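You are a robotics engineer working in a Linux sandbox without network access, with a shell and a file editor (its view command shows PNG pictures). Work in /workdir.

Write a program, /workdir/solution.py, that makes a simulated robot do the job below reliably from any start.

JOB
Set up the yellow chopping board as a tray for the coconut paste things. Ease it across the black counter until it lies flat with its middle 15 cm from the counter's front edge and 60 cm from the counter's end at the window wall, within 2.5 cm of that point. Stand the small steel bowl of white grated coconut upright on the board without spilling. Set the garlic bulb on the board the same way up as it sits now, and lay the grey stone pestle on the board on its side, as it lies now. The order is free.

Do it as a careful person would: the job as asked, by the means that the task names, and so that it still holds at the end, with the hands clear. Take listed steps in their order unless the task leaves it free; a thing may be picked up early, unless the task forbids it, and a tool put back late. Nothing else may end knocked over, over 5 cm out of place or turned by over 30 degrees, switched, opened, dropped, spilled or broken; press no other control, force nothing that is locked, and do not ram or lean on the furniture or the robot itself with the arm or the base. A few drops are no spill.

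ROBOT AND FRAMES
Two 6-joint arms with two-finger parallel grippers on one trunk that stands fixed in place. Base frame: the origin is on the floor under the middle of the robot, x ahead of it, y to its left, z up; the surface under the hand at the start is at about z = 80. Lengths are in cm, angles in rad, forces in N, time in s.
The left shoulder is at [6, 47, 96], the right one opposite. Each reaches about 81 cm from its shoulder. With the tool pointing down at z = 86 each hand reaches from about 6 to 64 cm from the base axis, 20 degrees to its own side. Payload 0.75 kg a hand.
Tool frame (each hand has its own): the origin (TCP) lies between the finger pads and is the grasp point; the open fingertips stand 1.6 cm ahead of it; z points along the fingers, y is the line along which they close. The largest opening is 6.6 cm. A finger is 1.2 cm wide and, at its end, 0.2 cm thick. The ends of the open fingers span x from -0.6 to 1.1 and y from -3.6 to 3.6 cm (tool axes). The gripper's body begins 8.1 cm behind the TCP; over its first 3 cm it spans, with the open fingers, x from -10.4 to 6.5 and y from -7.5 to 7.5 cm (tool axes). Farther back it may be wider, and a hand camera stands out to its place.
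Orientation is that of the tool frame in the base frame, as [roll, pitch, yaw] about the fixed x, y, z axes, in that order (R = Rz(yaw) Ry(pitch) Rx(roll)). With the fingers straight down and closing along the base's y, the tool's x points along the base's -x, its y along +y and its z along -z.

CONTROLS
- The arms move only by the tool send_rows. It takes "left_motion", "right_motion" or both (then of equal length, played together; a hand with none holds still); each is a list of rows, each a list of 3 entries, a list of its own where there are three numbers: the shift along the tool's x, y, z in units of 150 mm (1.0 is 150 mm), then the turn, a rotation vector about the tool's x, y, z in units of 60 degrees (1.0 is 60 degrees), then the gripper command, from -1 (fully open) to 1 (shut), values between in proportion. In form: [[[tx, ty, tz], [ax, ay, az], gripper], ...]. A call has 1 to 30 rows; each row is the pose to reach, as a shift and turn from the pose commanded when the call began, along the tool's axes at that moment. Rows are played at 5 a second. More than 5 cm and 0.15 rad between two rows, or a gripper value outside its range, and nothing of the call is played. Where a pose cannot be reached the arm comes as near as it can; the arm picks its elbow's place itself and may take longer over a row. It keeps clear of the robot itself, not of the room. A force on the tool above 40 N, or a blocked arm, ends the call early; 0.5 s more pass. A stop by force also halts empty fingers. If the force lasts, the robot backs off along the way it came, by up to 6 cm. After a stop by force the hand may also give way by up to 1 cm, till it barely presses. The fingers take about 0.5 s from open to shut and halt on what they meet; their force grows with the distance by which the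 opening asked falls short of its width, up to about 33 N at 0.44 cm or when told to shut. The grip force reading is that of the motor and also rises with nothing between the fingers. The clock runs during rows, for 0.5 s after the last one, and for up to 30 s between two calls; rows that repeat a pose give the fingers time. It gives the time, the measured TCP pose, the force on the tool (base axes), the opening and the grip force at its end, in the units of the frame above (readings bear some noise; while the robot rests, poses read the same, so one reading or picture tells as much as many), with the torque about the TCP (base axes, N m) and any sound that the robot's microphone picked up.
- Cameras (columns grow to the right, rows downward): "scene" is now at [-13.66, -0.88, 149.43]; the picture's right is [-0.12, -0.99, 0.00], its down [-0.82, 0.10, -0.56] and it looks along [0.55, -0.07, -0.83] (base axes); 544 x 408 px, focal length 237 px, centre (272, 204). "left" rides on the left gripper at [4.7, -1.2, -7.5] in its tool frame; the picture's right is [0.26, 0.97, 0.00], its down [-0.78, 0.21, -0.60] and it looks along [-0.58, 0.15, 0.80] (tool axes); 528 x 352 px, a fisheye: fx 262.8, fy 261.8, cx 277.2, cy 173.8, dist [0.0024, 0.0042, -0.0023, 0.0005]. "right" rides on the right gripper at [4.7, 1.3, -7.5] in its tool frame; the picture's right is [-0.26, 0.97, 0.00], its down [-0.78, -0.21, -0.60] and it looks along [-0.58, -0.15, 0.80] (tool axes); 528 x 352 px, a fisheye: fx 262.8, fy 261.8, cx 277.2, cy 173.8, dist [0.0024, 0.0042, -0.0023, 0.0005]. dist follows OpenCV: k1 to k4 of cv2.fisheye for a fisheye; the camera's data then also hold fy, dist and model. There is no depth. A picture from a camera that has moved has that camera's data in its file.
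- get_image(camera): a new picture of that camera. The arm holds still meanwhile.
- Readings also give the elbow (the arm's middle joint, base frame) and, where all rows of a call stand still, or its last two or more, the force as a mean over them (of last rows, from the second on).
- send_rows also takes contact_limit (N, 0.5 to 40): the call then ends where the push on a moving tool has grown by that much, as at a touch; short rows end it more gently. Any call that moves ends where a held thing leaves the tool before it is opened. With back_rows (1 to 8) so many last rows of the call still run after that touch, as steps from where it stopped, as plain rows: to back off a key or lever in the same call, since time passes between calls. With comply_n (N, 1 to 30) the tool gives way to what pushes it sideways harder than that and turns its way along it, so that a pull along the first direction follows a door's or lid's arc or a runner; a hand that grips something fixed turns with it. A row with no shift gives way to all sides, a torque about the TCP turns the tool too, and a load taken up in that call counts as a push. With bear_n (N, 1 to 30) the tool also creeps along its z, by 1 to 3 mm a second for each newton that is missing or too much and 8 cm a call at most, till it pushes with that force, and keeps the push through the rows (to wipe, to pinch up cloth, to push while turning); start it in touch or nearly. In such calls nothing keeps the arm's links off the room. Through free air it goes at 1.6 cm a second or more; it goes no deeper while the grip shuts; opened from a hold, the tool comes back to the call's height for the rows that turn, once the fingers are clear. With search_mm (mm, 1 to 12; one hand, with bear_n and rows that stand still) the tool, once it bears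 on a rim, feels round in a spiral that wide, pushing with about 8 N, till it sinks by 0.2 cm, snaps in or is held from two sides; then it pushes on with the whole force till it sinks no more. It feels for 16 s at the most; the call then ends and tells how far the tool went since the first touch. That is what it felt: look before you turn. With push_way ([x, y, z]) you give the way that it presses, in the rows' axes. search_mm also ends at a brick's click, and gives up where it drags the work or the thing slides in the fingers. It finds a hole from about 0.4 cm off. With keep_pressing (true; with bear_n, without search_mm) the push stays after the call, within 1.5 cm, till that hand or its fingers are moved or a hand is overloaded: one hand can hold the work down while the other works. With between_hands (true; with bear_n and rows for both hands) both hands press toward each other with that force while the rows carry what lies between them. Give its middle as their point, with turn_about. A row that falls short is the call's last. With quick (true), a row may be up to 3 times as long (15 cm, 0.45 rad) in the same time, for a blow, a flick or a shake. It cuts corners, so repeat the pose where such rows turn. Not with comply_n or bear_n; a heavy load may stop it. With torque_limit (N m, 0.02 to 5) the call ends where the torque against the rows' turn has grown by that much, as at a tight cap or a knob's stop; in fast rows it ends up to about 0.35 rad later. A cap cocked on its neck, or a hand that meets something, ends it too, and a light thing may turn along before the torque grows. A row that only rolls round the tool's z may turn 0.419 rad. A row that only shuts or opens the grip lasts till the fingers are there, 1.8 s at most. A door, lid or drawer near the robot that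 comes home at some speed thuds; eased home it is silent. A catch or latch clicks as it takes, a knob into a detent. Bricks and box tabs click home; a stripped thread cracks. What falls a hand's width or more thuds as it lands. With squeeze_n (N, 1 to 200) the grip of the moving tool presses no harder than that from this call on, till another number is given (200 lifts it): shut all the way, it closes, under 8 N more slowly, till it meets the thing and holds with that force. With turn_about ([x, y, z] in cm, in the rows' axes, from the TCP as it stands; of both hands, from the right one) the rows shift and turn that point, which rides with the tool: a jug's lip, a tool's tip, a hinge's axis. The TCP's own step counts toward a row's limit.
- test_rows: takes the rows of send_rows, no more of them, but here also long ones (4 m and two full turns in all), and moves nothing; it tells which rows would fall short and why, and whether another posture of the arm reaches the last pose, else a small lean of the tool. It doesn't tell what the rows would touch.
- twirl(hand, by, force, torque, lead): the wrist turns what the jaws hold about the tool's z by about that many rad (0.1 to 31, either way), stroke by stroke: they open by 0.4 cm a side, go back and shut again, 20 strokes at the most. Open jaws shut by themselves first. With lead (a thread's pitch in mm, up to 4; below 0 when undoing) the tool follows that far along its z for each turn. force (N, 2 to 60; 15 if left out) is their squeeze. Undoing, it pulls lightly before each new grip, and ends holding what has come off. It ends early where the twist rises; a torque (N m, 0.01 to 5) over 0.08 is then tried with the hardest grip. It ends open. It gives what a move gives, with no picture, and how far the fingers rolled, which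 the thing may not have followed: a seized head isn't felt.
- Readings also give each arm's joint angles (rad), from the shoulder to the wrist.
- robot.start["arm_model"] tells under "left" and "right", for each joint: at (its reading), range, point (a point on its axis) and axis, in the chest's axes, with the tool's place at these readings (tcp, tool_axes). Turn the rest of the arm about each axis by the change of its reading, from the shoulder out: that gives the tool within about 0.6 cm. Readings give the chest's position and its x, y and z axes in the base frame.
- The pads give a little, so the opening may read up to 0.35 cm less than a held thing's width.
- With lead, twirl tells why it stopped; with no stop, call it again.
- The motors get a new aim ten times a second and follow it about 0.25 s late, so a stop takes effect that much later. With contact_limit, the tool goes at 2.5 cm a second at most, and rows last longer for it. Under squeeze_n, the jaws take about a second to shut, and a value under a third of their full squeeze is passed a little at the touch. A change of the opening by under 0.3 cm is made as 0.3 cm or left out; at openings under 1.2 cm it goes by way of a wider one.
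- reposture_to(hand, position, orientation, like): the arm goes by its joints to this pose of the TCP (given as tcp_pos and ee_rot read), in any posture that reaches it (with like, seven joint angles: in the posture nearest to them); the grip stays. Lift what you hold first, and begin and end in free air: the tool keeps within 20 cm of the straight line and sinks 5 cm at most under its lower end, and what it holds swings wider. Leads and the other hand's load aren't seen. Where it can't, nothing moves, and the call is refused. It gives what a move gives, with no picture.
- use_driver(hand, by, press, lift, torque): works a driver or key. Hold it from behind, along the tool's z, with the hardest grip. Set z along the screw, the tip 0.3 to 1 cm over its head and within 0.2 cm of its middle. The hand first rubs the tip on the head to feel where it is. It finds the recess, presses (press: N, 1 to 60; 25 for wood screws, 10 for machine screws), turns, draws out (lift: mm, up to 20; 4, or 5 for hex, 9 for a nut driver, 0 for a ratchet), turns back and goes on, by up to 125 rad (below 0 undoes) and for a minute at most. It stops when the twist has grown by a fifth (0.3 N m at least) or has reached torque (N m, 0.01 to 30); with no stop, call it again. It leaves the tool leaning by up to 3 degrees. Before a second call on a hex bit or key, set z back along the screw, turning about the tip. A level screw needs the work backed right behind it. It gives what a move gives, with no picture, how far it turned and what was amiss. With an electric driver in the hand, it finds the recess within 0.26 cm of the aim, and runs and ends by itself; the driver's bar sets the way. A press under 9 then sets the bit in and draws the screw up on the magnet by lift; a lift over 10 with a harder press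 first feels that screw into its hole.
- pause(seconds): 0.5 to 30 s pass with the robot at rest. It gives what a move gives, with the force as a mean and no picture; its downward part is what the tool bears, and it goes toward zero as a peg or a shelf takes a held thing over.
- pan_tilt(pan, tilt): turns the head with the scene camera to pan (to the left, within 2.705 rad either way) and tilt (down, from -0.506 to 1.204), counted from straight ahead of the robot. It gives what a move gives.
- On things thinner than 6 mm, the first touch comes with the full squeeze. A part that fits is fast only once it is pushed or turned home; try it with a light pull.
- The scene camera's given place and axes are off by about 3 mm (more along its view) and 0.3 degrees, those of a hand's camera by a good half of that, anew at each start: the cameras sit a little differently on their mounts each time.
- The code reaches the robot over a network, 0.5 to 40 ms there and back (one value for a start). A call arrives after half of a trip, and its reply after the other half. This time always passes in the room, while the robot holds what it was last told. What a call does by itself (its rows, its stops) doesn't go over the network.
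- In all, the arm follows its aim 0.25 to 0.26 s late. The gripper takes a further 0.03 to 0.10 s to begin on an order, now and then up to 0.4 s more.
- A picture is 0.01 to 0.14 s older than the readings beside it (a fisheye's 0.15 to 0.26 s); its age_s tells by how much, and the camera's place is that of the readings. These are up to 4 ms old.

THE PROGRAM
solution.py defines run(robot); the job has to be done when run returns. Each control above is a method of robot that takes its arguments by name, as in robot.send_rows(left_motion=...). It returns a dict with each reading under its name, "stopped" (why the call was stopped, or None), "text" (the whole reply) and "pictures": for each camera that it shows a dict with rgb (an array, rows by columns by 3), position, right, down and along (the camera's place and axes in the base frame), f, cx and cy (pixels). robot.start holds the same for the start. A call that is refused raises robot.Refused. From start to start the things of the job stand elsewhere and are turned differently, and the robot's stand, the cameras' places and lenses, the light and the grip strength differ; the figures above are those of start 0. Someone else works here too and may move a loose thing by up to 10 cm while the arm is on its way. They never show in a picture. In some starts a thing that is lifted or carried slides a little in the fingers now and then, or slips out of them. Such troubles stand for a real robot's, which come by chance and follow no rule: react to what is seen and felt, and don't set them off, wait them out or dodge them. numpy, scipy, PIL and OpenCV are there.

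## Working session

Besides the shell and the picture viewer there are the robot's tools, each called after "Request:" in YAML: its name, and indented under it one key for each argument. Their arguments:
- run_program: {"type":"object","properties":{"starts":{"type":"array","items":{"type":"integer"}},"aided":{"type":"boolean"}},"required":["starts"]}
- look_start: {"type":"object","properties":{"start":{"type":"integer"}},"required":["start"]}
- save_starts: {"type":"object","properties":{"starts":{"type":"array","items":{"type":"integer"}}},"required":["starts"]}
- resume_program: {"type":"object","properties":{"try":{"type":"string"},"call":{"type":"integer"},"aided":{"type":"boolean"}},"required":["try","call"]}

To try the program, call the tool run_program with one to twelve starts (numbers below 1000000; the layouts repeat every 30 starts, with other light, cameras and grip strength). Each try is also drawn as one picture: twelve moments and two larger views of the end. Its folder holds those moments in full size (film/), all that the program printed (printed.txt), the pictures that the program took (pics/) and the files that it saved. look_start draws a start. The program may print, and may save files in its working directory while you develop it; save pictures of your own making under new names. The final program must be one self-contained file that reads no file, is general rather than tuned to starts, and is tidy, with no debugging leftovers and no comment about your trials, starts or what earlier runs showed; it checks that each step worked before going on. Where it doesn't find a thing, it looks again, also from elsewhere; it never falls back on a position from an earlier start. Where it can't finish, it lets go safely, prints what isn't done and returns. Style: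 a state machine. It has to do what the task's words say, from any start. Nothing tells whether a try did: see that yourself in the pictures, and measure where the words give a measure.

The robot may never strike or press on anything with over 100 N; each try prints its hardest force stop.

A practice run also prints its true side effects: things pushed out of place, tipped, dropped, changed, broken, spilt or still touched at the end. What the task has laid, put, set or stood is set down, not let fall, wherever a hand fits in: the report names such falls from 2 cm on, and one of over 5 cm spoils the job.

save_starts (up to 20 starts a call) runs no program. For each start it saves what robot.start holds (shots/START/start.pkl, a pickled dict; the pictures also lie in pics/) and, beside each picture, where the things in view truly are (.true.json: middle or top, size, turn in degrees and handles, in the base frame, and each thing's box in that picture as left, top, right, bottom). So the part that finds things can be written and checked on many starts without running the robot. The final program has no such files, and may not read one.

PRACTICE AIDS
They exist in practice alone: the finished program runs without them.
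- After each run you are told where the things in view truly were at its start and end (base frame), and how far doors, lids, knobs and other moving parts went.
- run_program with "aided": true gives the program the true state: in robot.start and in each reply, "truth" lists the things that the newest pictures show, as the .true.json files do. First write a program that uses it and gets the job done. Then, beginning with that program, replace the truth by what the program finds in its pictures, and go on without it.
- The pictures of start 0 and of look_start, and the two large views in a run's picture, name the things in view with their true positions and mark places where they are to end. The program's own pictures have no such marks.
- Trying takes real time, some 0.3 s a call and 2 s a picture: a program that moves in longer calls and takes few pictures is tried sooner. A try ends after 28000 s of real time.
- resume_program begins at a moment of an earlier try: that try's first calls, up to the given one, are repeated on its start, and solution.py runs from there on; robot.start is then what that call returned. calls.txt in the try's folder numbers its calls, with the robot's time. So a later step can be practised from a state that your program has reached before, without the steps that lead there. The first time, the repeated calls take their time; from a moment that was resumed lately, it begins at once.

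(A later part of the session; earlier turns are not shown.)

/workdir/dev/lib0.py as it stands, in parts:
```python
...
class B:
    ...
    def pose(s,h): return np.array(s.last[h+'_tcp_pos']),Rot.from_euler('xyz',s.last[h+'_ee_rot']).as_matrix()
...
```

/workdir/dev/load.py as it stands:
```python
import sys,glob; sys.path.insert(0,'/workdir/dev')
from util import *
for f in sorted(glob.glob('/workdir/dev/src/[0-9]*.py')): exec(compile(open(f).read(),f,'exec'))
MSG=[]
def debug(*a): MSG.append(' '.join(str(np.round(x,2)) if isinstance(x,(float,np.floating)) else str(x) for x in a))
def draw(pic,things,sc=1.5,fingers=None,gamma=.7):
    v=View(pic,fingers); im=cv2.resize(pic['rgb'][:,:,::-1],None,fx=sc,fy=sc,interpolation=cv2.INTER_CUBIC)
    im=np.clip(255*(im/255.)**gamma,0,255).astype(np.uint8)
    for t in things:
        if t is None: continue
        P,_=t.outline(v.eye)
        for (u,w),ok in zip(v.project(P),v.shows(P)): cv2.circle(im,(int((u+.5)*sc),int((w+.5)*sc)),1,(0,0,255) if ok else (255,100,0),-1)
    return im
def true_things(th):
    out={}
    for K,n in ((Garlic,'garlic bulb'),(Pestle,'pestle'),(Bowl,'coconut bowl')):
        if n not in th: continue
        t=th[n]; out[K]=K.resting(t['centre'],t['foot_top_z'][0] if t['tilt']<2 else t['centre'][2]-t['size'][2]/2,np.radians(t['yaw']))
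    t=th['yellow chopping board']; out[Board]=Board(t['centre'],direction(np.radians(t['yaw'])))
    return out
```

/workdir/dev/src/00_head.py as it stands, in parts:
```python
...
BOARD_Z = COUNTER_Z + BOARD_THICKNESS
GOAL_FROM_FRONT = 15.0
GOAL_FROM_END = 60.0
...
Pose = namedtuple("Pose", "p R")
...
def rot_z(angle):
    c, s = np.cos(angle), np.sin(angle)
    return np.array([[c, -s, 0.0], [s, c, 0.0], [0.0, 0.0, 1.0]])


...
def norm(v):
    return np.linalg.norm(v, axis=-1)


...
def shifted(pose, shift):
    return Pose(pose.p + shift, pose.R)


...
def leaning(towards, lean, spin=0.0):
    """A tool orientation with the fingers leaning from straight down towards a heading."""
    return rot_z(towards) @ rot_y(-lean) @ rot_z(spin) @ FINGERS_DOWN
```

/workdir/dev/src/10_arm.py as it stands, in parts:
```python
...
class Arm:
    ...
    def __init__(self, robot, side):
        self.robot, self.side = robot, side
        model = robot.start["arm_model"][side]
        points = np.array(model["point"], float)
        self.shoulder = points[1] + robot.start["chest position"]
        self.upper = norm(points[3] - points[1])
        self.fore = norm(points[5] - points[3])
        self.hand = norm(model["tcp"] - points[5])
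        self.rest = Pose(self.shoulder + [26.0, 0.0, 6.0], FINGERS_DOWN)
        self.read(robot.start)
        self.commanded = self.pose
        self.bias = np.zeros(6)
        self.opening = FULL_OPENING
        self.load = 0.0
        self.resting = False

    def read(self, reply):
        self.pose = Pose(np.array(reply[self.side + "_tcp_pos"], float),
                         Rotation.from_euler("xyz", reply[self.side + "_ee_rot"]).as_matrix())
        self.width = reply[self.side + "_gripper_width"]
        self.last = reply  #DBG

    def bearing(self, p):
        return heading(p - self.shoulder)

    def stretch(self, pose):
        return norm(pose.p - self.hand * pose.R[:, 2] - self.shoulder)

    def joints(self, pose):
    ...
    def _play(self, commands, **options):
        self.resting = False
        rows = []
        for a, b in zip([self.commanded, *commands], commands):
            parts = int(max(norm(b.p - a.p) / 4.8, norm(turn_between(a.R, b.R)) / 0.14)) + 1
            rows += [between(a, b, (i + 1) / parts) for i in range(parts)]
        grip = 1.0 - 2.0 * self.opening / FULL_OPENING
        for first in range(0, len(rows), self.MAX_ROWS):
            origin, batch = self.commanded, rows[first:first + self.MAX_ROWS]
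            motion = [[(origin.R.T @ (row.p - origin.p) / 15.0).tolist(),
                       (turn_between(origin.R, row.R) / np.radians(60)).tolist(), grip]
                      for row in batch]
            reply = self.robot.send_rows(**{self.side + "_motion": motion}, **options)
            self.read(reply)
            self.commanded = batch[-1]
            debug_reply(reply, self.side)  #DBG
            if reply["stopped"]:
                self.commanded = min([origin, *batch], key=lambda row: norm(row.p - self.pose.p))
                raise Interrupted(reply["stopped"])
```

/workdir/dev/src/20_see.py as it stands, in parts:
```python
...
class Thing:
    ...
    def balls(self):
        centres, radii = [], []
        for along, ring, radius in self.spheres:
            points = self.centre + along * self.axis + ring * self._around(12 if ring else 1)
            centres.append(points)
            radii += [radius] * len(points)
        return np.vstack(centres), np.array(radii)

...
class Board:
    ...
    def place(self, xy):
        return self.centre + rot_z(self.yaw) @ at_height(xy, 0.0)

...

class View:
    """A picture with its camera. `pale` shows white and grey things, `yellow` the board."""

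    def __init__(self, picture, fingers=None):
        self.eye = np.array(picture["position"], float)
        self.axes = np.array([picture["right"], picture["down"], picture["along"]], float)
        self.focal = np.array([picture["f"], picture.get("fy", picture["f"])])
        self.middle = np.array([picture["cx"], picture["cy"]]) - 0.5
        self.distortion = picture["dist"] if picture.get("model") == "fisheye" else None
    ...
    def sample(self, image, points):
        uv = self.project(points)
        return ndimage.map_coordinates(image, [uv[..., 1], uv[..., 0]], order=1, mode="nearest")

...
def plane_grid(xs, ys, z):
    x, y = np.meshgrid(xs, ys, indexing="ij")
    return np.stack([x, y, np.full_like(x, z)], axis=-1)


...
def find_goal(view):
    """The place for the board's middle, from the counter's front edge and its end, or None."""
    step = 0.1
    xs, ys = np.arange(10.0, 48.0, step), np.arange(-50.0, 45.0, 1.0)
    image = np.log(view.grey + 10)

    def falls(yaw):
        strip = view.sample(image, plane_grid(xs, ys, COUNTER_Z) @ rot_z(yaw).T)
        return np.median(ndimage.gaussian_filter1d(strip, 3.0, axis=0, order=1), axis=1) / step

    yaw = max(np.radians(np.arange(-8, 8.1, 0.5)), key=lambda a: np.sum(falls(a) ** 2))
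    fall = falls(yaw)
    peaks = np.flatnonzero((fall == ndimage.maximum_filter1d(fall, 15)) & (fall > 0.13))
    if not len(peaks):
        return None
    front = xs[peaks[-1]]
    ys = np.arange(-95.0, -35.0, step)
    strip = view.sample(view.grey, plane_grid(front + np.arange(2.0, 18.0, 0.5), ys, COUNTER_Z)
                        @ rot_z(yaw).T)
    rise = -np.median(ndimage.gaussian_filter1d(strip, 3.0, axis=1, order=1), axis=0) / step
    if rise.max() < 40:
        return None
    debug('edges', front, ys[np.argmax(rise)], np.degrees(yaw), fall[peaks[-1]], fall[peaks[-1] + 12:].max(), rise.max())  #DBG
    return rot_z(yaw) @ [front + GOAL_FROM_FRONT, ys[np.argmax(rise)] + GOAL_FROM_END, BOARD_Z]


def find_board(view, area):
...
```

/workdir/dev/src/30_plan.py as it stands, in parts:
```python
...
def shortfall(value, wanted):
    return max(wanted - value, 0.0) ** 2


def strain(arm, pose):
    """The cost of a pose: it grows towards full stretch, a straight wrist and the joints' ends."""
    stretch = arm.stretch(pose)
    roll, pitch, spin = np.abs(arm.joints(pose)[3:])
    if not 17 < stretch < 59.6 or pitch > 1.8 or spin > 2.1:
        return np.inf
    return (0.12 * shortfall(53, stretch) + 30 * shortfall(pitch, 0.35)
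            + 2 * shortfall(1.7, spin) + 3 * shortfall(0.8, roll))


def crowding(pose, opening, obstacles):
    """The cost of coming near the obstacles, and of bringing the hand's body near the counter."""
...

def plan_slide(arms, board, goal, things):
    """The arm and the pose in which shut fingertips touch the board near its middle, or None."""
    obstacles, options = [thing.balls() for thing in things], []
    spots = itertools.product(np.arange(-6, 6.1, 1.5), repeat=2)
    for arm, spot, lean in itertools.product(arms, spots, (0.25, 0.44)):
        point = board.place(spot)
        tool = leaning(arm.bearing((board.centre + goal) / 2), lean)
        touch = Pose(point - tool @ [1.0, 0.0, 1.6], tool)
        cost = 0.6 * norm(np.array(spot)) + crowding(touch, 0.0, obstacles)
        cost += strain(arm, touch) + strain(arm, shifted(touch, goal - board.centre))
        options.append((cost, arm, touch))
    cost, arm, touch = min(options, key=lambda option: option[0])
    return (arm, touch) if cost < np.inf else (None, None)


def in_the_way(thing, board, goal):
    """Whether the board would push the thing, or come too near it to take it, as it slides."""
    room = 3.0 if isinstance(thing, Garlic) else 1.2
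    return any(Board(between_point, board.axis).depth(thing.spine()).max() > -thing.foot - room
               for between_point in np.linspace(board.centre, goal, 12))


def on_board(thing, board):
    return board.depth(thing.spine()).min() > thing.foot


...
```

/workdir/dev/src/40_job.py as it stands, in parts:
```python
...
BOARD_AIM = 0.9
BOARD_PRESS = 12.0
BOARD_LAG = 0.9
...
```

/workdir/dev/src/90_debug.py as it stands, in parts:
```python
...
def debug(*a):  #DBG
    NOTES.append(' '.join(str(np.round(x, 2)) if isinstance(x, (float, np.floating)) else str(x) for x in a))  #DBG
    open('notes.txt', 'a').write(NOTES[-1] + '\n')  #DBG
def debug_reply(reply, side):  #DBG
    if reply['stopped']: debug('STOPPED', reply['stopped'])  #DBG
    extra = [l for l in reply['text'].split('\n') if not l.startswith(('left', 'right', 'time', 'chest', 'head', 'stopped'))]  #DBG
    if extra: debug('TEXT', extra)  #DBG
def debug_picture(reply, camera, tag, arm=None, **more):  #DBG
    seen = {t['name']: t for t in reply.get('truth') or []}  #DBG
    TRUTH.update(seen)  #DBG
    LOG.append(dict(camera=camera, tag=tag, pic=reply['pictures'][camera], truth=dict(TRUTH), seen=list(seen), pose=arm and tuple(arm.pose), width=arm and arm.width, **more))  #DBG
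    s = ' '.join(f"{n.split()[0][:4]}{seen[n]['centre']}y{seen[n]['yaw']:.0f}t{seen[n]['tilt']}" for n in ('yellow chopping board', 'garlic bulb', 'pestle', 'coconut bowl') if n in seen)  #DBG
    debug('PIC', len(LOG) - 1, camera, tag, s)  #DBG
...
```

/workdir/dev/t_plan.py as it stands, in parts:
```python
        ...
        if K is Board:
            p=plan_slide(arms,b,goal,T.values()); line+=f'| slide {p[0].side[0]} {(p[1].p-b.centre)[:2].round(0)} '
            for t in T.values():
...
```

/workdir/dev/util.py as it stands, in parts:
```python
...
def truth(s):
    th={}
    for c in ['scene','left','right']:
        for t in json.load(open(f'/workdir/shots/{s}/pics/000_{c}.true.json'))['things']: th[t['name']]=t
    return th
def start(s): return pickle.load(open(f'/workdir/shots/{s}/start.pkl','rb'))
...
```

Request:
run_program:
  starts: [1,2,3,10,17]
  aided: true

```text
start 1: the program ran to its end; ended at 147 s after 100 calls; force stops 0; side effects: none; picture: runs/010_start1/film.png
truly, at the start (base frame, cm): yellow chopping board middle [40.2, 10.3, 80.4], turned 0.0 degrees; counter front strip top [43.0, 40.0, 80.0], turned -90.0 degrees; coconut bowl middle [61.9, -29.3, 82.1], turned -61.0 degrees; garlic bulb middle [61.0, 2.5, 82.1], turned 146.0 degrees; pestle middle [41.1, 32.4, 81.9], turned -31.0 degrees; serving spoon middle [60.1, 30.0, 81.1], turned 86.0 degrees; right burner knob middle [70.7, 20.6, 86.8], turned to 0.0 degrees (shut 0.0, open 180.0); trivet middle [41.1, -49.0, 80.9], turned -90.0 degrees
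truly, at the end (base frame, cm): yellow chopping board middle [45.0, -4.6, 80.4], turned 1.0 degrees; counter front strip top [43.0, 40.0, 80.0], turned -90.0 degrees; coconut bowl middle [43.8, -12.1, 83.0], turned -31.0 degrees; garlic bulb middle [51.2, -4.3, 83.0], turned 136.0 degrees; pestle middle [44.8, 4.3, 82.8], turned -11.0 degrees; trivet middle [41.1, -49.0, 80.9], turned -90.0 degrees; blender plug middle [60.0, -63.8, 96.0], turned 180.0 degrees; serving spoon middle [60.1, 30.0, 81.1], turned 86.0 degrees; blender speed dial middle [70.7, -46.0, 88.5], turned to 0.0 degrees (shut 0.0, open 120.0); left burner knob middle [70.7, 55.0, 86.8], turned to 0.0 degrees (shut 0.0, open 180.0); blender cord middle [69.6, -58.7, 82.4]; grocery cupboard drawer middle [59.3, -40.0, 67.8], slid to 0.0 (shut 0.0, open 59.5)
truly, parts that move: right burner knob turns from 0 (shut) to 180 (open) degrees: 0 at the start, 0 to 0 on the way, 0 at the end; left burner knob turns from 0 (shut) to 180 (open) degrees: 0 at the start, 0 to 0 on the way, 0 at the end; grocery cupboard drawer slides from 0 (shut) to 595 (open) mm: 0 at the start, 0 to 0 on the way, 0 at the end; blender speed dial turns from 0 (shut) to 120 (open) degrees: 0 at the start, 0 to 0 on the way, 0 at the end; right vessel cupboard door turns from 0 (shut) to 108 (open) degrees: 0 at the start, 0 to 0 on the way, 0 at the end
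The tray is set.

start 2: the program ran to its end; ended at 164 s after 114 calls; force stops 0; side effects: none; picture: runs/010_start2/film.png
truly, at the start (base frame, cm): yellow chopping board middle [37.8, -6.2, 80.4], turned 0.0 degrees; counter front strip top [43.0, 35.0, 80.0], turned -90.0 degrees; coconut bowl middle [49.4, -34.1, 82.1], turned -7.0 degrees; garlic bulb middle [54.4, -10.4, 82.1], turned 159.0 degrees; pestle middle [45.2, 22.1, 81.9], turned -177.0 degrees; trivet middle [39.6, -54.0, 80.9], turned -90.0 degrees; serving spoon middle [58.6, 25.0, 81.1], turned 86.0 degrees; right burner knob middle [70.7, 15.6, 86.8], turned to 0.0 degrees (shut 0.0, open 180.0)
truly, at the end (base frame, cm): yellow chopping board middle [44.9, -9.6, 80.4], turned -1.0 degrees; counter front strip top [43.0, 35.0, 80.0], turned -90.0 degrees; coconut bowl middle [42.9, -17.2, 83.0], turned 26.0 degrees; garlic bulb middle [50.0, -8.8, 83.0], turned 151.0 degrees; pestle middle [44.4, -0.8, 82.4], turned 166.0 degrees; trivet middle [39.6, -54.0, 80.9], turned -90.0 degrees; blender plug middle [60.0, -68.8, 96.0], turned 180.0 degrees; serving spoon middle [58.6, 25.0, 81.1], turned 86.0 degrees; blender speed dial middle [70.7, -51.0, 88.5], turned to 0.0 degrees (shut 0.0, open 120.0); left burner knob middle [70.7, 50.0, 86.8], turned to 0.0 degrees (shut 0.0, open 180.0); grocery cupboard drawer middle [59.3, -45.0, 67.8], slid to 0.0 (shut 0.0, open 59.5)
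truly, parts that move: right burner knob turns from 0 (shut) to 180 (open) degrees: 0 at the start, 0 to 0 on the way, 0 at the end; blender speed dial turns from 0 (shut) to 120 (open) degrees: 0 at the start, 0 to 0 on the way, 0 at the end; grocery cupboard drawer slides from 0 (shut) to 595 (open) mm: 0 at the start, 0 to 0 on the way, 0 at the end; left burner knob turns from 0 (shut) to 180 (open) degrees: 0 at the start, 0 to 0 on the way, 0 at the end
carry: stopped in row 14 (left hand): the held thing left the tool; the commanded pose is now the measured one
The tray is set.

start 3: the program ran to its end; ended at 140 s after 94 calls; force stops 0; side effects: none; picture: runs/010_start3/film.png
truly, at the start (base frame, cm): yellow chopping board middle [37.9, 5.8, 80.4], turned 0.0 degrees; counter front strip top [43.0, 40.0, 80.0], turned -90.0 degrees; coconut bowl middle [38.8, -28.8, 82.1], turned -145.0 degrees; garlic bulb middle [58.9, -10.0, 82.1], turned 97.0 degrees; pestle middle [45.8, 34.0, 81.9], turned -130.0 degrees; serving spoon middle [58.5, 30.0, 81.1], turned 86.0 degrees; right burner knob middle [70.7, 20.6, 86.8], turned to 0.0 degrees (shut 0.0, open 180.0)
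truly, at the end (base frame, cm): yellow chopping board middle [44.9, -3.9, 80.4], turned 0.0 degrees; counter front strip top [43.0, 40.0, 80.0], turned -90.0 degrees; coconut bowl middle [43.3, -11.2, 83.0], turned -123.0 degrees; garlic bulb middle [50.7, -1.8, 83.0], turned 118.0 degrees; pestle middle [45.9, 6.6, 82.8], turned -176.0 degrees; trivet middle [39.5, -49.0, 80.9], turned -90.0 degrees; blender plug middle [60.0, -63.8, 96.0], turned -180.0 degrees; serving spoon middle [58.5, 30.0, 81.1], turned 86.0 degrees; blender speed dial middle [70.7, -46.0, 88.5], turned to 0.0 degrees (shut 0.0, open 120.0); left burner knob middle [70.7, 55.0, 86.8], turned to 0.0 degrees (shut 0.0, open 180.0); blender cord middle [69.6, -58.7, 82.4]; grocery cupboard drawer middle [59.3, -40.0, 67.8], slid to 0.0 (shut 0.0, open 59.5)
truly, parts that move: right burner knob turns from 0 (shut) to 180 (open) degrees: 0 at the start, 0 to 0 on the way, 0 at the end; blender speed dial turns from 0 (shut) to 120 (open) degrees: 0 at the start, 0 to 0 on the way, 0 at the end; grocery cupboard drawer slides from 0 (shut) to 595 (open) mm: 0 at the start, 0 to 0 on the way, 0 at the end; left burner knob turns from 0 (shut) to 180 (open) degrees: 0 at the start, 0 to 0 on the way, 0 at the end; right vessel cupboard door turns from 0 (shut) to 108 (open) degrees: 0 at the start, 0 to 0 on the way, 0 at the end
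The tray is set.

start 10: the program ran to its end; ended at 164 s after 114 calls; force stops 0; side effects: none; picture: runs/010_start10/film.png
truly, at the start (base frame, cm): yellow chopping board middle [39.7, -1.6, 80.4], turned 0.0 degrees; counter front strip top [43.0, 40.0, 80.0], turned -90.0 degrees; coconut bowl middle [35.6, -28.8, 82.1], turned 166.0 degrees; garlic bulb middle [67.7, 10.0, 82.1], turned 61.0 degrees; pestle middle [40.3, 30.2, 81.9], turned -33.0 degrees
truly, at the end (base frame, cm): yellow chopping board middle [44.5, -4.4, 80.4], turned 0.0 degrees; counter front strip top [43.0, 40.0, 80.0], turned -90.0 degrees; coconut bowl middle [42.6, -11.6, 83.0], turned -173.0 degrees; garlic bulb middle [50.7, -4.2, 83.0], turned 61.0 degrees; pestle middle [43.6, 4.8, 82.8], turned -1.0 degrees; trivet middle [41.5, -49.0, 80.9], turned -90.0 degrees; blender plug middle [60.0, -63.8, 96.0], turned -180.0 degrees; serving spoon middle [60.5, 30.0, 81.1], turned 86.0 degrees; blender speed dial middle [70.7, -46.0, 88.5], turned to 0.0 degrees (shut 0.0, open 120.0); left burner knob middle [70.7, 55.0, 86.8], turned to 0.0 degrees (shut 0.0, open 180.0); blender cord middle [69.6, -58.7, 82.4]; grocery cupboard drawer middle [59.3, -40.0, 67.8], slid to 0.0 (shut 0.0, open 59.5)
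truly, parts that move: left burner knob turns from 0 (shut) to 180 (open) degrees: 0 at the start, 0 to 0 on the way, 0 at the end; grocery cupboard drawer slides from 0 (shut) to 595 (open) mm: 0 at the start, 0 to 0 on the way, 0 at the end; blender speed dial turns from 0 (shut) to 120 (open) degrees: 0 at the start, 0 to 0 on the way, 0 at the end; right burner knob turns from 0 (shut) to 180 (open) degrees: 0 at the start, 0 to 0 on the way, 0 at the end
take: stopped in row 7 (left hand): the held thing left the tool; the commanded pose is now the measured one
The tray is set.

start 17: the program ran to its end; ended at 144 s after 96 calls; force stops 0; side effects: none; picture: runs/010_start17/film.png
truly, at the start (base frame, cm): yellow chopping board middle [33.1, 11.2, 80.4], turned 0.0 degrees; counter front strip top [38.0, 40.0, 80.0], turned -90.0 degrees; coconut bowl middle [49.4, -34.3, 82.1], turned -1.0 degrees; garlic bulb middle [51.0, -7.2, 82.1], turned 163.0 degrees; pestle middle [30.7, 34.9, 81.9], turned 150.0 degrees; right burner knob middle [65.7, 20.6, 86.8], turned to 0.0 degrees (shut 0.0, open 180.0); serving spoon middle [52.4, 30.0, 81.1], turned 86.0 degrees
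truly, at the end (base frame, cm): yellow chopping board middle [40.2, -5.0, 80.4], turned 2.0 degrees; counter front strip top [38.0, 40.0, 80.0], turned -90.0 degrees; coconut bowl middle [39.5, -12.5, 83.0], turned 30.0 degrees; garlic bulb middle [46.0, -4.4, 83.0], turned 165.0 degrees; pestle middle [41.2, 6.2, 82.8], turned -173.0 degrees; trivet middle [33.4, -49.0, 80.9], turned -90.0 degrees; blender plug middle [55.0, -63.8, 96.0], turned 180.0 degrees; serving spoon middle [52.4, 30.0, 81.1], turned 86.0 degrees; blender speed dial middle [65.7, -46.0, 88.5], turned to 0.0 degrees (shut 0.0, open 120.0); left burner knob middle [65.7, 55.0, 86.8], turned to 0.0 degrees (shut 0.0, open 180.0); blender cord middle [64.6, -58.7, 82.4]; small steel bowl middle [72.1, 43.4, 93.3], turned -90.0 degrees; grocery cupboard drawer middle [54.3, -40.0, 67.8], slid to 0.0 (shut 0.0, open 59.5); wooden spatula middle [72.4, 53.9, 99.5], turned 39.0 degrees; blender jug middle [75.0, -48.5, 105.3], turned -90.0 degrees
truly, parts that move: right burner knob turns from 0 (shut) to 180 (open) degrees: 0 at the start, 0 to 0 on the way, 0 at the end; left burner knob turns from 0 (shut) to 180 (open) degrees: 0 at the start, 0 to 0 on the way, 0 at the end; grocery cupboard drawer slides from 0 (shut) to 595 (open) mm: 0 at the start, 0 to 0 on the way, 0 at the end; blender speed dial turns from 0 (shut) to 120 (open) degrees: 0 at the start, 0 to 0 on the way, 0 at the end; right vessel cupboard door turns from 0 (shut) to 108 (open) degrees: 0 at the start, 0 to 0 on the way, 0 at the end
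The tray is set.
```

```bash
cd /workdir/dev; python summ.py 010; cd ../runs; for r in 010_start2 010_start10; do echo == $r; n=$(grep -n TROUBLE $r/notes.txt | head -1 | cut -d: -f1); sed -n "$((n-12)),$((n+45))p" $r/notes.txt | grep -v '^cand' | cut -c1-170; done
```

```text
010_start1 SGCP Fmax36 minm g0.64 b0.85 p0.80 | board [0. 0.4] y1 g[6.2 0.2]t0/1 b[-1.3 -7.5]t0/2 p[-0.  8.9]t0/3
010_start2 GSCPP Fmax29 minm g0.91 b0.83 p0.57 | board [-0.1 0.4] y-1 g[5.1 0.9]t0/1 b[-1.9 -7.6]t0/2 p[-0.7 8.8]t161/162
     STOPPED stopped in row 14 (left hand): the held thing left the tool; the commanded pose is now the measured one
     TROUBLE carry stopped in row 14 (left hand): the held thing left the tool; the commanded pose is now the measured one
010_start3 GSCP Fmax26 minm g0.91 b0.82 p0.71 | board [-0.1 1.1] y0 g[5.8 2.1]t0/2 b[-1.6 -7.3]t0/4 p[1. 10.5]t0/2
010_start10 SGCPP Fmax32 minm g0.74 b0.88 p0.75 | board [-0.5 0.6] y0 g[6.2 0.2]t0/3 b[-1.9 -7.2]t0/4 p[-0.9 9.2]t0/2
     STOPPED stopped in row 7 (left hand): the held thing left the tool; the commanded pose is now the measured one
     TROUBLE take stopped in row 7 (left hand): the held thing left the tool; the commanded pose is now the measured one
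010_start17 GSCP Fmax37 minm g0.55 b0.83 p0.80 | board [0.2 0. ] y2 g[5.8 0.4]t0/2 b[-1. -7.5]t0/3 p[1.4 11.2]t0/3
== 010_start2
PIC 27 left pestle yell[44.9, -9.5, 80.4]y-2t0 garl[50.0, -8.8, 83.0]y151t0 pest[45.2, 22.1, 81.9]y-177t0 coco[42.9, -17.2, 83.0]y26t0
inspect pestle [45.35 22.74 81.49] d [ 0.37 -0.01 -0.2 ] ax [-1.   -0.05  0.04] m 0.86 local [-0.79  0.05  1.23]
move left [44.35 22.69 81.99] err [-0.01 -0.02 -0.  ] bias [ 2.9  -0.83 -0.07] w 6.0 F [-11.9, 9.2, 1.7] 111.4
STATE take
gripped 2.85
PIC 28 left pestle yell[44.9, -9.5, 80.4]y-2t0 garl[50.0, -8.8, 83.0]y151t0 pest[45.2, 22.0, 81.9]y-177t0 coco[42.9, -17.2, 83.0]y26t0
inspect pestle [45.51 22.65 81.56] d [ 0.16 -0.09  0.06] ax [-1.   -0.05  0.04] m 0.57 local [-0.78 -0.09  0.88]
move left [44.42 22.68 84.11] err [-0.01 -0.07 -0.1 ] bias [ 2.9  -0.83 -0.07] w 2.85 F [-1.9, 1.9, -14.2] 115.0
PIC 29 left pestle yell[44.9, -9.5, 80.4]y-2t0 garl[50.0, -8.8, 83.0]y151t0 pest[45.3, 22.0, 84.0]y-176t0 coco[42.9, -17.2, 83.0]y26t0
inspect pestle [45.52 22.6  83.57] d [ 0.02  0.01 -0.08] ax [-1.   -0.07  0.05] m 0.61 local [-0.81 -0.08  0.88]
STATE carry
STOPPED stopped in row 14 (left hand): the held thing left the tool; the commanded pose is now the measured one
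TROUBLE carry stopped in row 14 (left hand): the held thing left the tool; the commanded pose is now the measured one
STATE recover
move left [41.47  9.81 90.17] err [-0.21  0.08  0.36] bias [ 2.9  -0.83 -0.07] w 5.98 F [12.4, -15.1, -4.4] 124.5
STATE survey
move left [41.26  9.89 94.  ] err [-0.21  0.03  0.46] bias [ 2.9  -0.83 -0.07] w 5.98 F [-0.1, 0.8, -10.0] 126.1
move left [ 31.99  46.99 101.99] err [-0.06  0.14  0.24] bias [10.28 -6.29 -0.94] w 5.98 F [-1.3, -0.9, -9.3] 129.7
PIC 30 scene scene yell[44.9, -9.5, 80.4]y-2t0 garl[50.0, -8.8, 83.0]y151t0 pest[44.6, 7.4, 81.5]y179t161 coco[42.9, -17.2, 83.0]y26t0
survey (array([44.57, -9.72]), np.float64(-1.5)) [('coco', array([ 42.13, -17.23]), 0.83), ('pest', array([44.7 ,  7.19]), 0.9), ('garl', array([49.98, -8.93]), 0.72)]
STATE choose
plan pestle ('left', np.float64(0.6733814777044315), array([ 0.25, 10.  ,  1.65]), 82.10000000000001)
STATE approach
move left [40.66  7.23 88.87] err [-0.1   0.03 -0.11] bias [ 0.33 -1.1   3.72] w 5.98 F [2.9, -3.6, 5.2] 136.9
PIC 31 left pestle yell[44.9, -9.5, 80.4]y-2t0 garl[50.0, -8.8, 83.0]y151t0 pest[44.6, 7.4, 81.5]y179t161 coco[42.9, -17.2, 83.0]y26t0
inspect pestle [44.29  8.13 81.86] d [-0.41  0.94  0.21] ax [-1.    0.01  0.07] m 1.0 local [-0.38  0.93  7.82]
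move left [41.64  8.15 86.2 ] err [-0.12 -0.11 -0.09] bias [-1.31  0.05  3.55] w 5.98 F [1.5, -4.0, 6.3] 138.9
PIC 32 left pestle yell[44.9, -9.5, 80.4]y-2t0 garl[50.0, -8.8, 83.0]y151t0 pest[44.6, 7.4, 81.5]y179t161 coco[42.9, -17.2, 83.0]y26t0
inspect pestle [44.37  8.13 81.78] d [ 0.08  0.   -0.08] ax [-1.    0.01  0.06] m 0.98 local [-0.69  0.13  5.13]
move left [43.37  8.14 82.7 ] err [ 0.07 -0.08  0.11] bias [ 0.79 -1.29  2.31] w 5.98 F [-11.1, 14.0, 3.8] 141.4
PIC 33 left pestle yell[44.9, -9.5, 80.4]y-2t0 garl[50.0, -8.8, 83.0]y151t0 pest[44.6, 7.4, 81.5]y179t161 coco[42.9, -17.2, 83.0]y26t0
inspect pestle [44.7   8.02 81.5 ] d [ 0.41 -0.11 -0.37] ax [-1.    0.02  0.04] m 0.97 local [-0.57 -0.02  1.73]
move left [43.7   8.03 82.41] err [-0.14 -0.04 -0.05] bias [ 0.79 -2.92  6.57] w 5.98 F [-12.0, 13.8, 3.7] 142.8
STATE take
gripped 3.04
PIC 34 left pestle yell[44.9, -9.6, 80.4]y-1t0 garl[50.0, -8.8, 83.0]y151t0 pest[44.6, 7.0, 81.5]y178t162 coco[42.9, -17.2, 83.0]y26t0
inspect pestle [44.9   7.84 81.36] d [ 0.21 -0.18 -0.13] ax [-1.    0.03  0.03] m 0.76 local [-0.6  -0.1   1.44]
move left [43.74  7.96 84.5 ] err [ 0.1  -0.17  0.16] bias [ 0.79 -2.92  6.57] w 3.06 F [0.3, 1.0, -12.1] 146.2
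PIC 35 left pestle yell[44.9, -9.6, 80.4]y-1t0 garl[50.0, -8.8, 83.0]y151t0 pest[44.8, 6.9, 83.7]y178t162 coco[42.9, -17.2, 83.0]y26t0
inspect pestle [45.03  7.64 83.71] d [ 0.02 -0.03 -0.21] ax [-1.    0.02  0.03] m 0.8 local [-0.65 -0.13  1.38]
STATE carry
move left [43.71  0.64 84.49] err [ 0.08 -0.22  0.39] bias [ 0.76 -2.78 -3.07] w 3.06 F [-13.3, 23.0, -1.7] 149.8
PIC 36 left pestle yell[44.9, -9.6, 80.4]y-1t0 garl[50.0, -8.8, 83.0]y151t0 pest[44.6, -0.7, 84.1]y166t162 coco[42.9, -17.2, 83.0]y26t0
inspect pestle [44.71  0.08 83.98] d [-0.2   0.02 -0.16] ax [-0.97  0.23  0.03] m 1.0 local [-0.48 -0.12  1.24]
PIC 37 scene scene yell[44.9, -9.6, 80.4]y-1t0 garl[50.0, -8.8, 83.0]y151t0 pest[44.6, -0.7, 84.1]y166t162 coco[42.9, -17.2, 83.0]y26t0
board (array([44.61, -9.86, 80.9 ]), np.float64(-1.5943597982024984), np.float64(0.6032987846457198))
STATE set_down
move left [43.71  0.64 84.29] err [-0.19 -0.06 -0.24] bias [ 0.76 -2.78  1.39] w 3.06 F [4.2, -5.7, 2.7] 151.3
move left [43.71  0.64 82.74] err [-0.1  -0.18  0.44] bias [ 0.76 -2.78  1.39] w 3.06 F [0.4, -2.5, 6.6] 153.0
lower 0.55 lag 0.44
PIC 38 left pestle yell[44.9, -9.6, 80.4]y-1t0 garl[50.0, -8.8, 83.0]y151t0 pest[44.4, -0.8, 82.4]y166t161 coco[42.9, -17.2, 83.0]y26t0
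inspect pestle [44.34 -0.27 82.79] d [-0.48 -0.54  0.24] ax [ 0.95 -0.25 -0.18] m 1.0 local [-0.6  -0.54  0.75]
move left [41.01  1.16 88.56] err [-0.04 -0.03 -0.14] bias [ 0.76 -2.78  1.39] w 6.05 F [13.8, -20.0, -3.4] 157.8
PIC 39 left pestle yell[44.9, -9.6, 80.4]y-1t0 garl[50.0, -8.8, 83.0]y151t0 pest[44.4, -0.8, 82.4]y166t161 coco[42.9, -17.2, 83.0]y26t0
inspect pestle [44.07  0.12 83.35] d [-0.76 -0.15  0.8 ] ax [ 0.95 -0.21 -0.24] m 0.88 local [-0.67 -0.17  5.99]
== 010_start10
move left [40.28 30.24 86.18] err [ 0.18 -0.07  0.02] bias [ 0.38 -0.49  0.56] w 6.08 F [-10.8, 5.1, 2.5] 112.1
PIC 26 left pestle yell[44.5, -4.4, 80.4]y0t0 garl[50.7, -4.2, 83.0]y61t0 pest[40.3, 30.2, 81.9]y-33t0 coco[42.6, -11.6, 83.0]y-173t0
inspect pestle [40.37 30.22 82.51] d [-0.02  0.05  0.18] ax [ 0.84 -0.55  0.01] m 1.0 local [ 1.2  -0.02  3.49]
move left [41.21 29.68 82.55] err [ 0.01 -0.05 -0.03] bias [-0.34 -0.27  2.06] w 6.08 F [-11.2, 5.1, 3.7] 114.5
PIC 27 left pestle yell[44.5, -4.4, 80.4]y0t0 garl[50.7, -4.2, 83.0]y61t0 pest[40.3, 30.2, 81.9]y-33t0 coco[42.6, -11.6, 83.0]y-173t0
inspect pestle [40.87 30.11 81.91] d [ 0.48 -0.07 -0.42] ax [ 0.84 -0.55  0.02] m 0.99 local [0.71 0.21 0.42]
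move left [41.71 29.56 82.41] err [ 0.09  0.08 -0.01] bias [ 2.94  1.3  -0.63] w 6.08 F [-13.3, 4.1, 1.8] 115.9
STATE take
gripped 3.06
PIC 28 left pestle yell[44.5, -4.4, 80.4]y0t0 garl[50.7, -4.2, 83.0]y61t0 pest[40.4, 30.4, 81.9]y-33t2 coco[42.6, -11.6, 83.0]y-173t0
inspect pestle [41.23 30.21 81.96] d [0.36 0.11 0.05] ax [ 0.85 -0.53  0.02] m 0.92 local [0.9  0.16 0.15]
STOPPED stopped in row 7 (left hand): the held thing left the tool; the commanded pose is now the measured one
TROUBLE take stopped in row 7 (left hand): the held thing left the tool; the commanded pose is now the measured one
STATE recover
move left [40.12 30.49 91.38] err [-0.15 -0.02  1.29] bias [ 2.94  1.3  -0.63] w 6.01 F [-1.4, -0.9, -10.8] 124.2
STATE survey
move left [39.97 30.47 94.  ] err [-0.06  0.03  1.24] bias [ 2.94  1.3  -0.63] w 6.01 F [-0.7, 0.5, -9.4] 125.5
move left [ 32.01  46.99 102.  ] err [-0.04 -0.24  1.53] bias [ -8.11   1.65 -36.86] w 6.01 F [1.1, -0.5, -7.8] 128.1
PIC 29 scene scene yell[44.5, -4.4, 80.4]y0t0 garl[50.7, -4.2, 83.0]y61t0 pest[40.8, 30.2, 81.9]y-33t0 coco[42.6, -11.6, 83.0]y-173t0
survey (array([44.36, -4.56]), np.float64(-0.5)) [('coco', array([ 42.11, -11.68]), 0.9), ('pest', array([40.85, 30.13]), 0.88), ('garl', array([50.67, -4.45]), 0.92)]
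STATE choose
plan pestle ('left', np.float64(0.4974535004405496), array([ 0.08, 10.  ,  1.65]), 82.10000000000001)
STATE approach
move left [39.98 30.75 88.84] err [-0.07  0.08 -0.04] bias [ 0.4  -1.49  3.03] w 6.01 F [2.6, -0.7, 6.5] 133.3
PIC 30 left pestle yell[44.5, -4.4, 80.4]y0t0 garl[50.7, -4.2, 83.0]y61t0 pest[40.8, 30.2, 81.9]y-33t0 coco[42.6, -11.6, 83.0]y-173t0
inspect pestle [40.84 30.25 82.34] d [-0.02  0.12  0.69] ax [ 0.83 -0.55  0.01] m 1.0 local [0.87 0.05 6.49]
move left [40.73 30.32 86.18] err [ 0.12 -0.07  0.07] bias [-0.05 -0.09 -1.13] w 6.01 F [-10.8, 6.7, 1.4] 135.3
PIC 31 left pestle yell[44.5, -4.4, 80.4]y0t0 garl[50.7, -4.2, 83.0]y61t0 pest[40.8, 30.2, 81.9]y-33t0 coco[42.6, -11.6, 83.0]y-173t0
inspect pestle [40.78 30.29 82.48] d [-0.06  0.04  0.14] ax [ 0.84 -0.55  0.01] m 1.0 local [ 1.19 -0.01  3.58]
move left [41.61 29.74 82.55] err [-0.01  0.01 -0.08] bias [ 0.6   1.6  -1.59] w 6.01 F [-10.6, 6.0, 4.1] 137.7
PIC 32 left pestle yell[44.5, -4.4, 80.4]y0t0 garl[50.7, -4.2, 83.0]y61t0 pest[40.8, 30.2, 81.9]y-33t0 coco[42.6, -11.6, 83.0]y-173t0
inspect pestle [41.04 30.32 81.92] d [ 0.2   0.08 -0.43] ax [ 0.83 -0.55  0.05] m 0.99 local [0.91 0.17 0.3 ]
STATE take
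gripped 2.95
PIC 33 left pestle yell[44.5, -4.4, 80.4]y0t0 garl[50.7, -4.2, 83.0]y61t0 pest[40.8, 30.1, 81.9]y-33t1 coco[42.6, -11.6, 83.0]y-173t0
inspect pestle [41.82 29.85 81.82] d [ 0.78 -0.47 -0.09] ax [ 0.84 -0.54  0.03] m 0.89 local [0.21 0.24 0.63]
move left [41.7  29.65 84.59] err [ 0.02 -0.03  0.07] bias [ 0.6   1.6  -1.59] w 2.95 F [-1.3, 1.4, -15.0] 141.1
PIC 34 left pestle yell[44.5, -4.4, 80.4]y0t0 garl[50.7, -4.2, 83.0]y61t0 pest[40.8, 30.1, 84.1]y-33t1 coco[42.6, -11.6, 83.0]y-173t0
inspect pestle [42.1  29.86 83.61] d [ 0.26  0.04 -0.21] ax [ 0.82 -0.57  0.1 ] m 0.75 local [0.14 0.41 1.06]
STATE carry
move left [44.45  5.21 84.59] err [ 0.01 -0.13  0.41] bias [ 0.2  -2.14 -4.47] w 2.95 F [-15.7, 20.3, -2.3] 147.3
PIC 35 left pestle yell[44.5, -4.4, 80.4]y0t0 garl[50.7, -4.2, 83.0]y61t0 pest[43.5, 5.0, 84.7]y-1t1 coco[42.6, -11.6, 83.0]y-173t0
inspect pestle [44.41  5.18 84.67] d [-0.04 -0.13  0.51] ax [ 1.    0.01 -0.01] m 0.99 local [0.15 0.1  0.3 ]
PIC 36 scene scene yell[44.5, -4.4, 80.4]y0t0 garl[50.7, -4.2, 83.0]y61t0 pest[43.5, 5.0, 84.6]y-1t1 coco[42.6, -11.6, 83.0]y-173t0
board (array([44.39, -4.59, 80.9 ]), np.float64(-0.8643134863688731), np.float64(0.6362199663104832))
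STATE set_down
move left [44.45  5.21 84.39] err [-0.18 -0.1  -0.19] bias [ 0.2  -3.44  2.75] w 2.95 F [4.7, -5.0, 2.3] 148.8
move left [44.45  5.21 82.84] err [ 0.   -0.12  0.3 ] bias [ 0.2  -3.44  2.75] w 2.95 F [0.4, -1.0, 5.8] 150.5
lower 0.55 lag 0.3
move left [44.45  5.21 82.39] err [ 0.12 -0.27  0.75] bias [ 0.2  -3.44  2.75] w 2.95 F [-5.7, 5.7, 6.1] 151.8
lower 1.0 lag 0.75
PIC 37 left pestle yell[44.5, -4.4, 80.4]y0t0 garl[50.7, -4.2, 83.0]y61t0 pest[43.6, 4.9, 82.8]y-1t0 coco[42.6, -11.6, 83.0]y-173t0
inspect pestle [44.29  5.   82.78] d [-0.15 -0.44  0.23] ax [ 1.   -0.01 -0.02] m 1.0 local [0.37 0.06 0.25]
move left [42.73  5.06 88.86] err [-0.02  0.06 -0.02] bias [ 0.2  -3.44  2.75] w 6.05 F [14.6, -19.9, -2.5] 157.7
PIC 38 left pestle yell[44.5, -4.4, 80.4]y0t0 garl[50.7, -4.2, 83.0]y61t0 pest[43.6, 4.8, 82.8]y-1t0 coco[42.6, -11.6, 83.0]y-173t0
```

```bash
cd /workdir/dev; python - <<'E'
import re,glob,numpy as np
for d in sorted(glob.glob('/workdir/runs/010*')):
    st=''
    for l in open(d+'/notes.txt'):
        if l.startswith('STATE'): st=l.split()[1]
        m=re.search(r' F (\[.*?\])',l)
        if m and np.linalg.norm(eval(m.group(1)))>31: print(d[-8:],st,l.strip()[:150])
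E
cat > t_goal.py <<'E'
exec(open('/workdir/dev/load.py').read())
import pickle
pics=[(s,start(s)['pictures']['scene']) for s in range(20)]
for d in sorted(glob.glob('/workdir/runs/01*')+glob.glob('/workdir/runs/008*')):
    pics.append((int(d.split('start')[-1]),pickle.load(open(d+'/log.pkl','rb'))[0]['pic']))
for gamma in (1,1.6,2.2):
    E=[]
    for s,p in pics:
        th=truth(s%30); v=View(p); g=find_goal(v); tg=np.array(th['counter front strip']['top'])+[2,-45,0]
        area=(np.arange(tg[0]-19,tg[0]+27,.3),np.arange(tg[1]-56,tg[1]+62,.3)); b=find_board(v,area); be=(b.centre-th['yellow chopping board']['centre'])[:2]
        step=.1; ys=np.arange(-95,-35,step); yaw=np.radians(float(MSG[-1].split()[3])) if MSG[-1].startswith('edges') else 0
        front=(rot_z(-yaw)@g)[0]-15
        strip=v.sample(255*(v.grey/255)**gamma,plane_grid(front+np.arange(2,18,.5),ys,80)@rot_z(yaw).T)
        rise=-np.median(ndimage.gaussian_filter1d(strip,3.0,axis=1,order=1),axis=0)/step
        g2=rot_z(yaw)@[front+15,ys[np.argmax(rise)]+60,0]
        E.append(np.r_[(g2-tg)[:2]-be,np.degrees(yaw),np.degrees(b.yaw)])
    E=np.array(E); print(gamma,'mean',E.mean(0),'sd',E.std(0),'max',np.abs(E).max(0)); print(E[:,1].round(1))
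E
python t_goal.py
```

```text
0_start1 slide_board move left [44.22 -4.59 82.37] err [0.52 0.58 0.06] bias [-0.34 -2.18  5.61] w 0.0 F [-14.3, 23.5, 23.0] 28.2
_start10 approach move left [67.46 10.45 82.39] err [ 0.17  0.11 -0.09] bias [-0.35  2.35 -1.98] w 6.59 F [-26.4, 16.1, 3.4] 48.2
_start10 approach move left [67.79 10.23 82.19] err [-0.09  0.01 -0.14] bias [-1.    2.57 -0.83] w 6.59 F [-27.6, 15.7, 4.3] 49.6
_start17 slide_board move left [40.72 -6.17 82.93] err [0.29 0.42 0.08] bias [-0.64 -1.3   5.38] w 0.0 F [-14.3, 24.6, 22.9] 65.1
1 mean [-0.11  0.41 -0.04 -0.04] sd [0.1  0.26 0.34 0.24] max [0.33 0.94 1.   0.54]
[ 0.5  0.6  0.4  0.8  0.2  0.3 -0.   0.2  0.7  0.1  0.2  0.7  0.3  0.9  0.7  0.7  0.1  0.1  0.1  0.2  0.5  0.6  0.3  0.2  0.5  0.8]
1.6 mean [-0.11  0.38 -0.04 -0.04] sd [0.1  0.26 0.34 0.24] max [0.33 0.84 1.   0.54]
[ 0.5  0.6  0.4  0.8  0.1  0.2 -0.   0.2  0.7  0.1  0.1  0.7  0.3  0.8  0.6  0.7  0.1  0.1  0.1  0.2  0.5  0.5  0.2  0.2  0.4  0.8]
2.2 mean [-0.11  0.36 -0.04 -0.04] sd [0.1  0.25 0.34 0.24] max [0.33 0.84 1.   0.54]
[ 0.4  0.5  0.4  0.8  0.1  0.3 -0.   0.2  0.6  0.1  0.1  0.6  0.3  0.8  0.6  0.7  0.1  0.1  0.1  0.1  0.4  0.5  0.2  0.1  0.4  0.8]
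```

```bash
cd /workdir/dev; python - <<'E'
s=open('src/10_arm.py').read()
s=s.replace("self.commanded = min([origin, *batch], key=lambda row: norm(row.p - self.pose.p))","self.commanded = self.pose")
s=s.replace("            debug_reply(reply, self.side)  #DBG","            debug_reply(reply, self.side, self)  #DBG")
open('src/10_arm.py','w').write(s)
s=open('src/90_debug.py').read()
s=s.replace("def debug_reply(reply, side):","def debug_reply(reply, side, arm=None):")
s=s.replace("    if reply['stopped']: debug('STOPPED', reply['stopped'])  #DBG","    if reply['stopped']: debug('STOPPED', reply['stopped'][:70], arm.pose.p, arm.width, reply['time']); debug_picture(arm.robot.get_image(camera=side), side, 'stop', arm)  #DBG")
open('src/90_debug.py','w').write(s)
s=open('src/20_see.py').read()
s=s.replace("    return rot_z(yaw) @ [front + GOAL_FROM_FRONT, ys[np.argmax(rise)] + GOAL_FROM_END, BOARD_Z]",
"    end = ys[np.argmax(rise)] - WALL_GLARE\n    return rot_z(yaw) @ [front + GOAL_FROM_FRONT, end + GOAL_FROM_END, BOARD_Z]")
s=s.replace("class View:","WALL_GLARE = 0.4     # how far the bright wall seems to reach over the dark counter\n\n\nclass View:")
open('src/20_see.py','w').write(s)
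s=open('src/30_plan.py').read()
old=s[s.index("def plan_slide("):s.index("def in_the_way(")]
s=s.replace(old,'''def plan_slide(arms, board, goal, things):
    """The arm and the pose in which its shut fingertips touch the board near the middle."""
    obstacles = [thing.balls() for thing in things]
    staying = [thing.balls() for thing in things if not on_board(thing, board)]
    spots = itertools.product(np.arange(-6, 6.1, 1.5), repeat=2)
    options = [(np.inf, None, None)]
    for arm, spot, lean in itertools.product(arms, spots, (0.3, 0.45, 0.6, 0.72)):
        tool = leaning(arm.bearing((board.centre + goal) / 2), lean)
        touch = Pose(board.place(spot) - tool @ [1.0, 0.0, 1.6], tool)
        end = shifted(touch, goal - board.centre)
        cost = norm(np.array(spot)) + lean + strain(arm, touch, 50) + strain(arm, end, 50)
        if cost < min(options)[0]:
            cost += crowding(touch, 0.0, obstacles) + crowding(end, 0.0, staying)
            options = [min(options + [(cost, arm, touch)], key=lambda option: option[0])]
    return options[0][1:]


''')
s=s.replace('''    options = [(np.inf, None, None)]
''','''    least, best = np.inf, (None, None)
''').replace('''        if cost < min(options)[0]:
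            cost += crowding(touch, 0.0, obstacles) + crowding(end, 0.0, staying)
            options = [min(options + [(cost, arm, touch)], key=lambda option: option[0])]
    return options[0][1:]
''','''        cost += crowding(touch, 0.0, obstacles) + crowding(end, 0.0, staying)
        if cost < least:
            least, best = cost, (arm, touch)
    return best
''')
s=s.replace("def strain(arm, pose):","def strain(arm, pose, easy_stretch=53.0):").replace("shortfall(53, stretch)","shortfall(easy_stretch, stretch)")
open('src/30_plan.py','w').write(s)
s=open('src/40_job.py').read()
s=s.replace("BOARD_PRESS = 12.0","BOARD_PRESS = 10.5")
open('src/40_job.py','w').write(s)
s=open('t_plan.py').read()
s=s.replace("line+=f'| slide {p[0].side[0]} {(p[1].p-b.centre)[:2].round(0)} '","line+=f'| slide {p[0].side[0]} {(p[1].p-b.centre)[:2].round(0)} L{np.degrees(np.arccos(-p[1].R[2,2])):.0f} {p[0].stretch(p[1]):.0f} {p[0].stretch(shifted(p[1],goal-b.centre)):.0f} {np.degrees(p[0].joints(p[1])[3:5]).round()}{np.degrees(p[0].joints(shifted(p[1],goal-b.centre))[3:5]).round()}'")
open('t_plan.py','w').write(s)
E
python t_plan.py | grep -o 'slide[^|]*' | tr '\n' ';'; python build.py
```

```text
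slide r [0. 0.] L26 49 46 [-3. 33.][ 4. 29.];slide r [-0. -0.] L41 53 44 [-12.  23.][37.  9.];slide r [0. 0.] L17 47 49 [-2. 40.][ 2. 43.];slide r [-0. -0.] L34 51 46 [-9. 26.][13. 20.];slide r [-0. -0.] L41 52 44 [-14.  21.][39. 10.];slide r [0. 0.] L17 39 49 [-0. 31.][ 0. 43.];slide r [0. 0.] L17 49 49 [-2. 44.][ 2. 43.];slide r [0. 0.] L26 49 46 [-4. 34.][ 5. 29.];slide r [0. 0.] L26 48 46 [-5. 32.][ 6. 29.];slide r [0. 0.] L17 41 45 [-2. 33.][ 2. 38.];slide r [0. 0.] L26 48 49 [-3. 32.][ 3. 34.];slide r [0. 0.] L26 49 46 [-4. 34.][ 5. 29.];slide r [0. 0.] L26 50 43 [-4. 35.][ 6. 25.];slide r [0. 0.] L26 51 42 [-3. 36.][ 6. 24.];slide r [0. 0.] L26 49 46 [-3. 33.][ 3. 29.];slide r [0. 0.] L26 51 46 [-5. 36.][ 6. 29.];slide r [0. 0.] L26 49 42 [-4. 33.][ 6. 24.];slide r [-0. -0.] L34 53 43 [-9. 30.][20. 16.];slide r [-0. -0.] L34 49 46 [-7. 23.][10. 19.];slide r [0. 0.] L26 50 46 [-3. 35.][ 4. 29.];1114 lines
```

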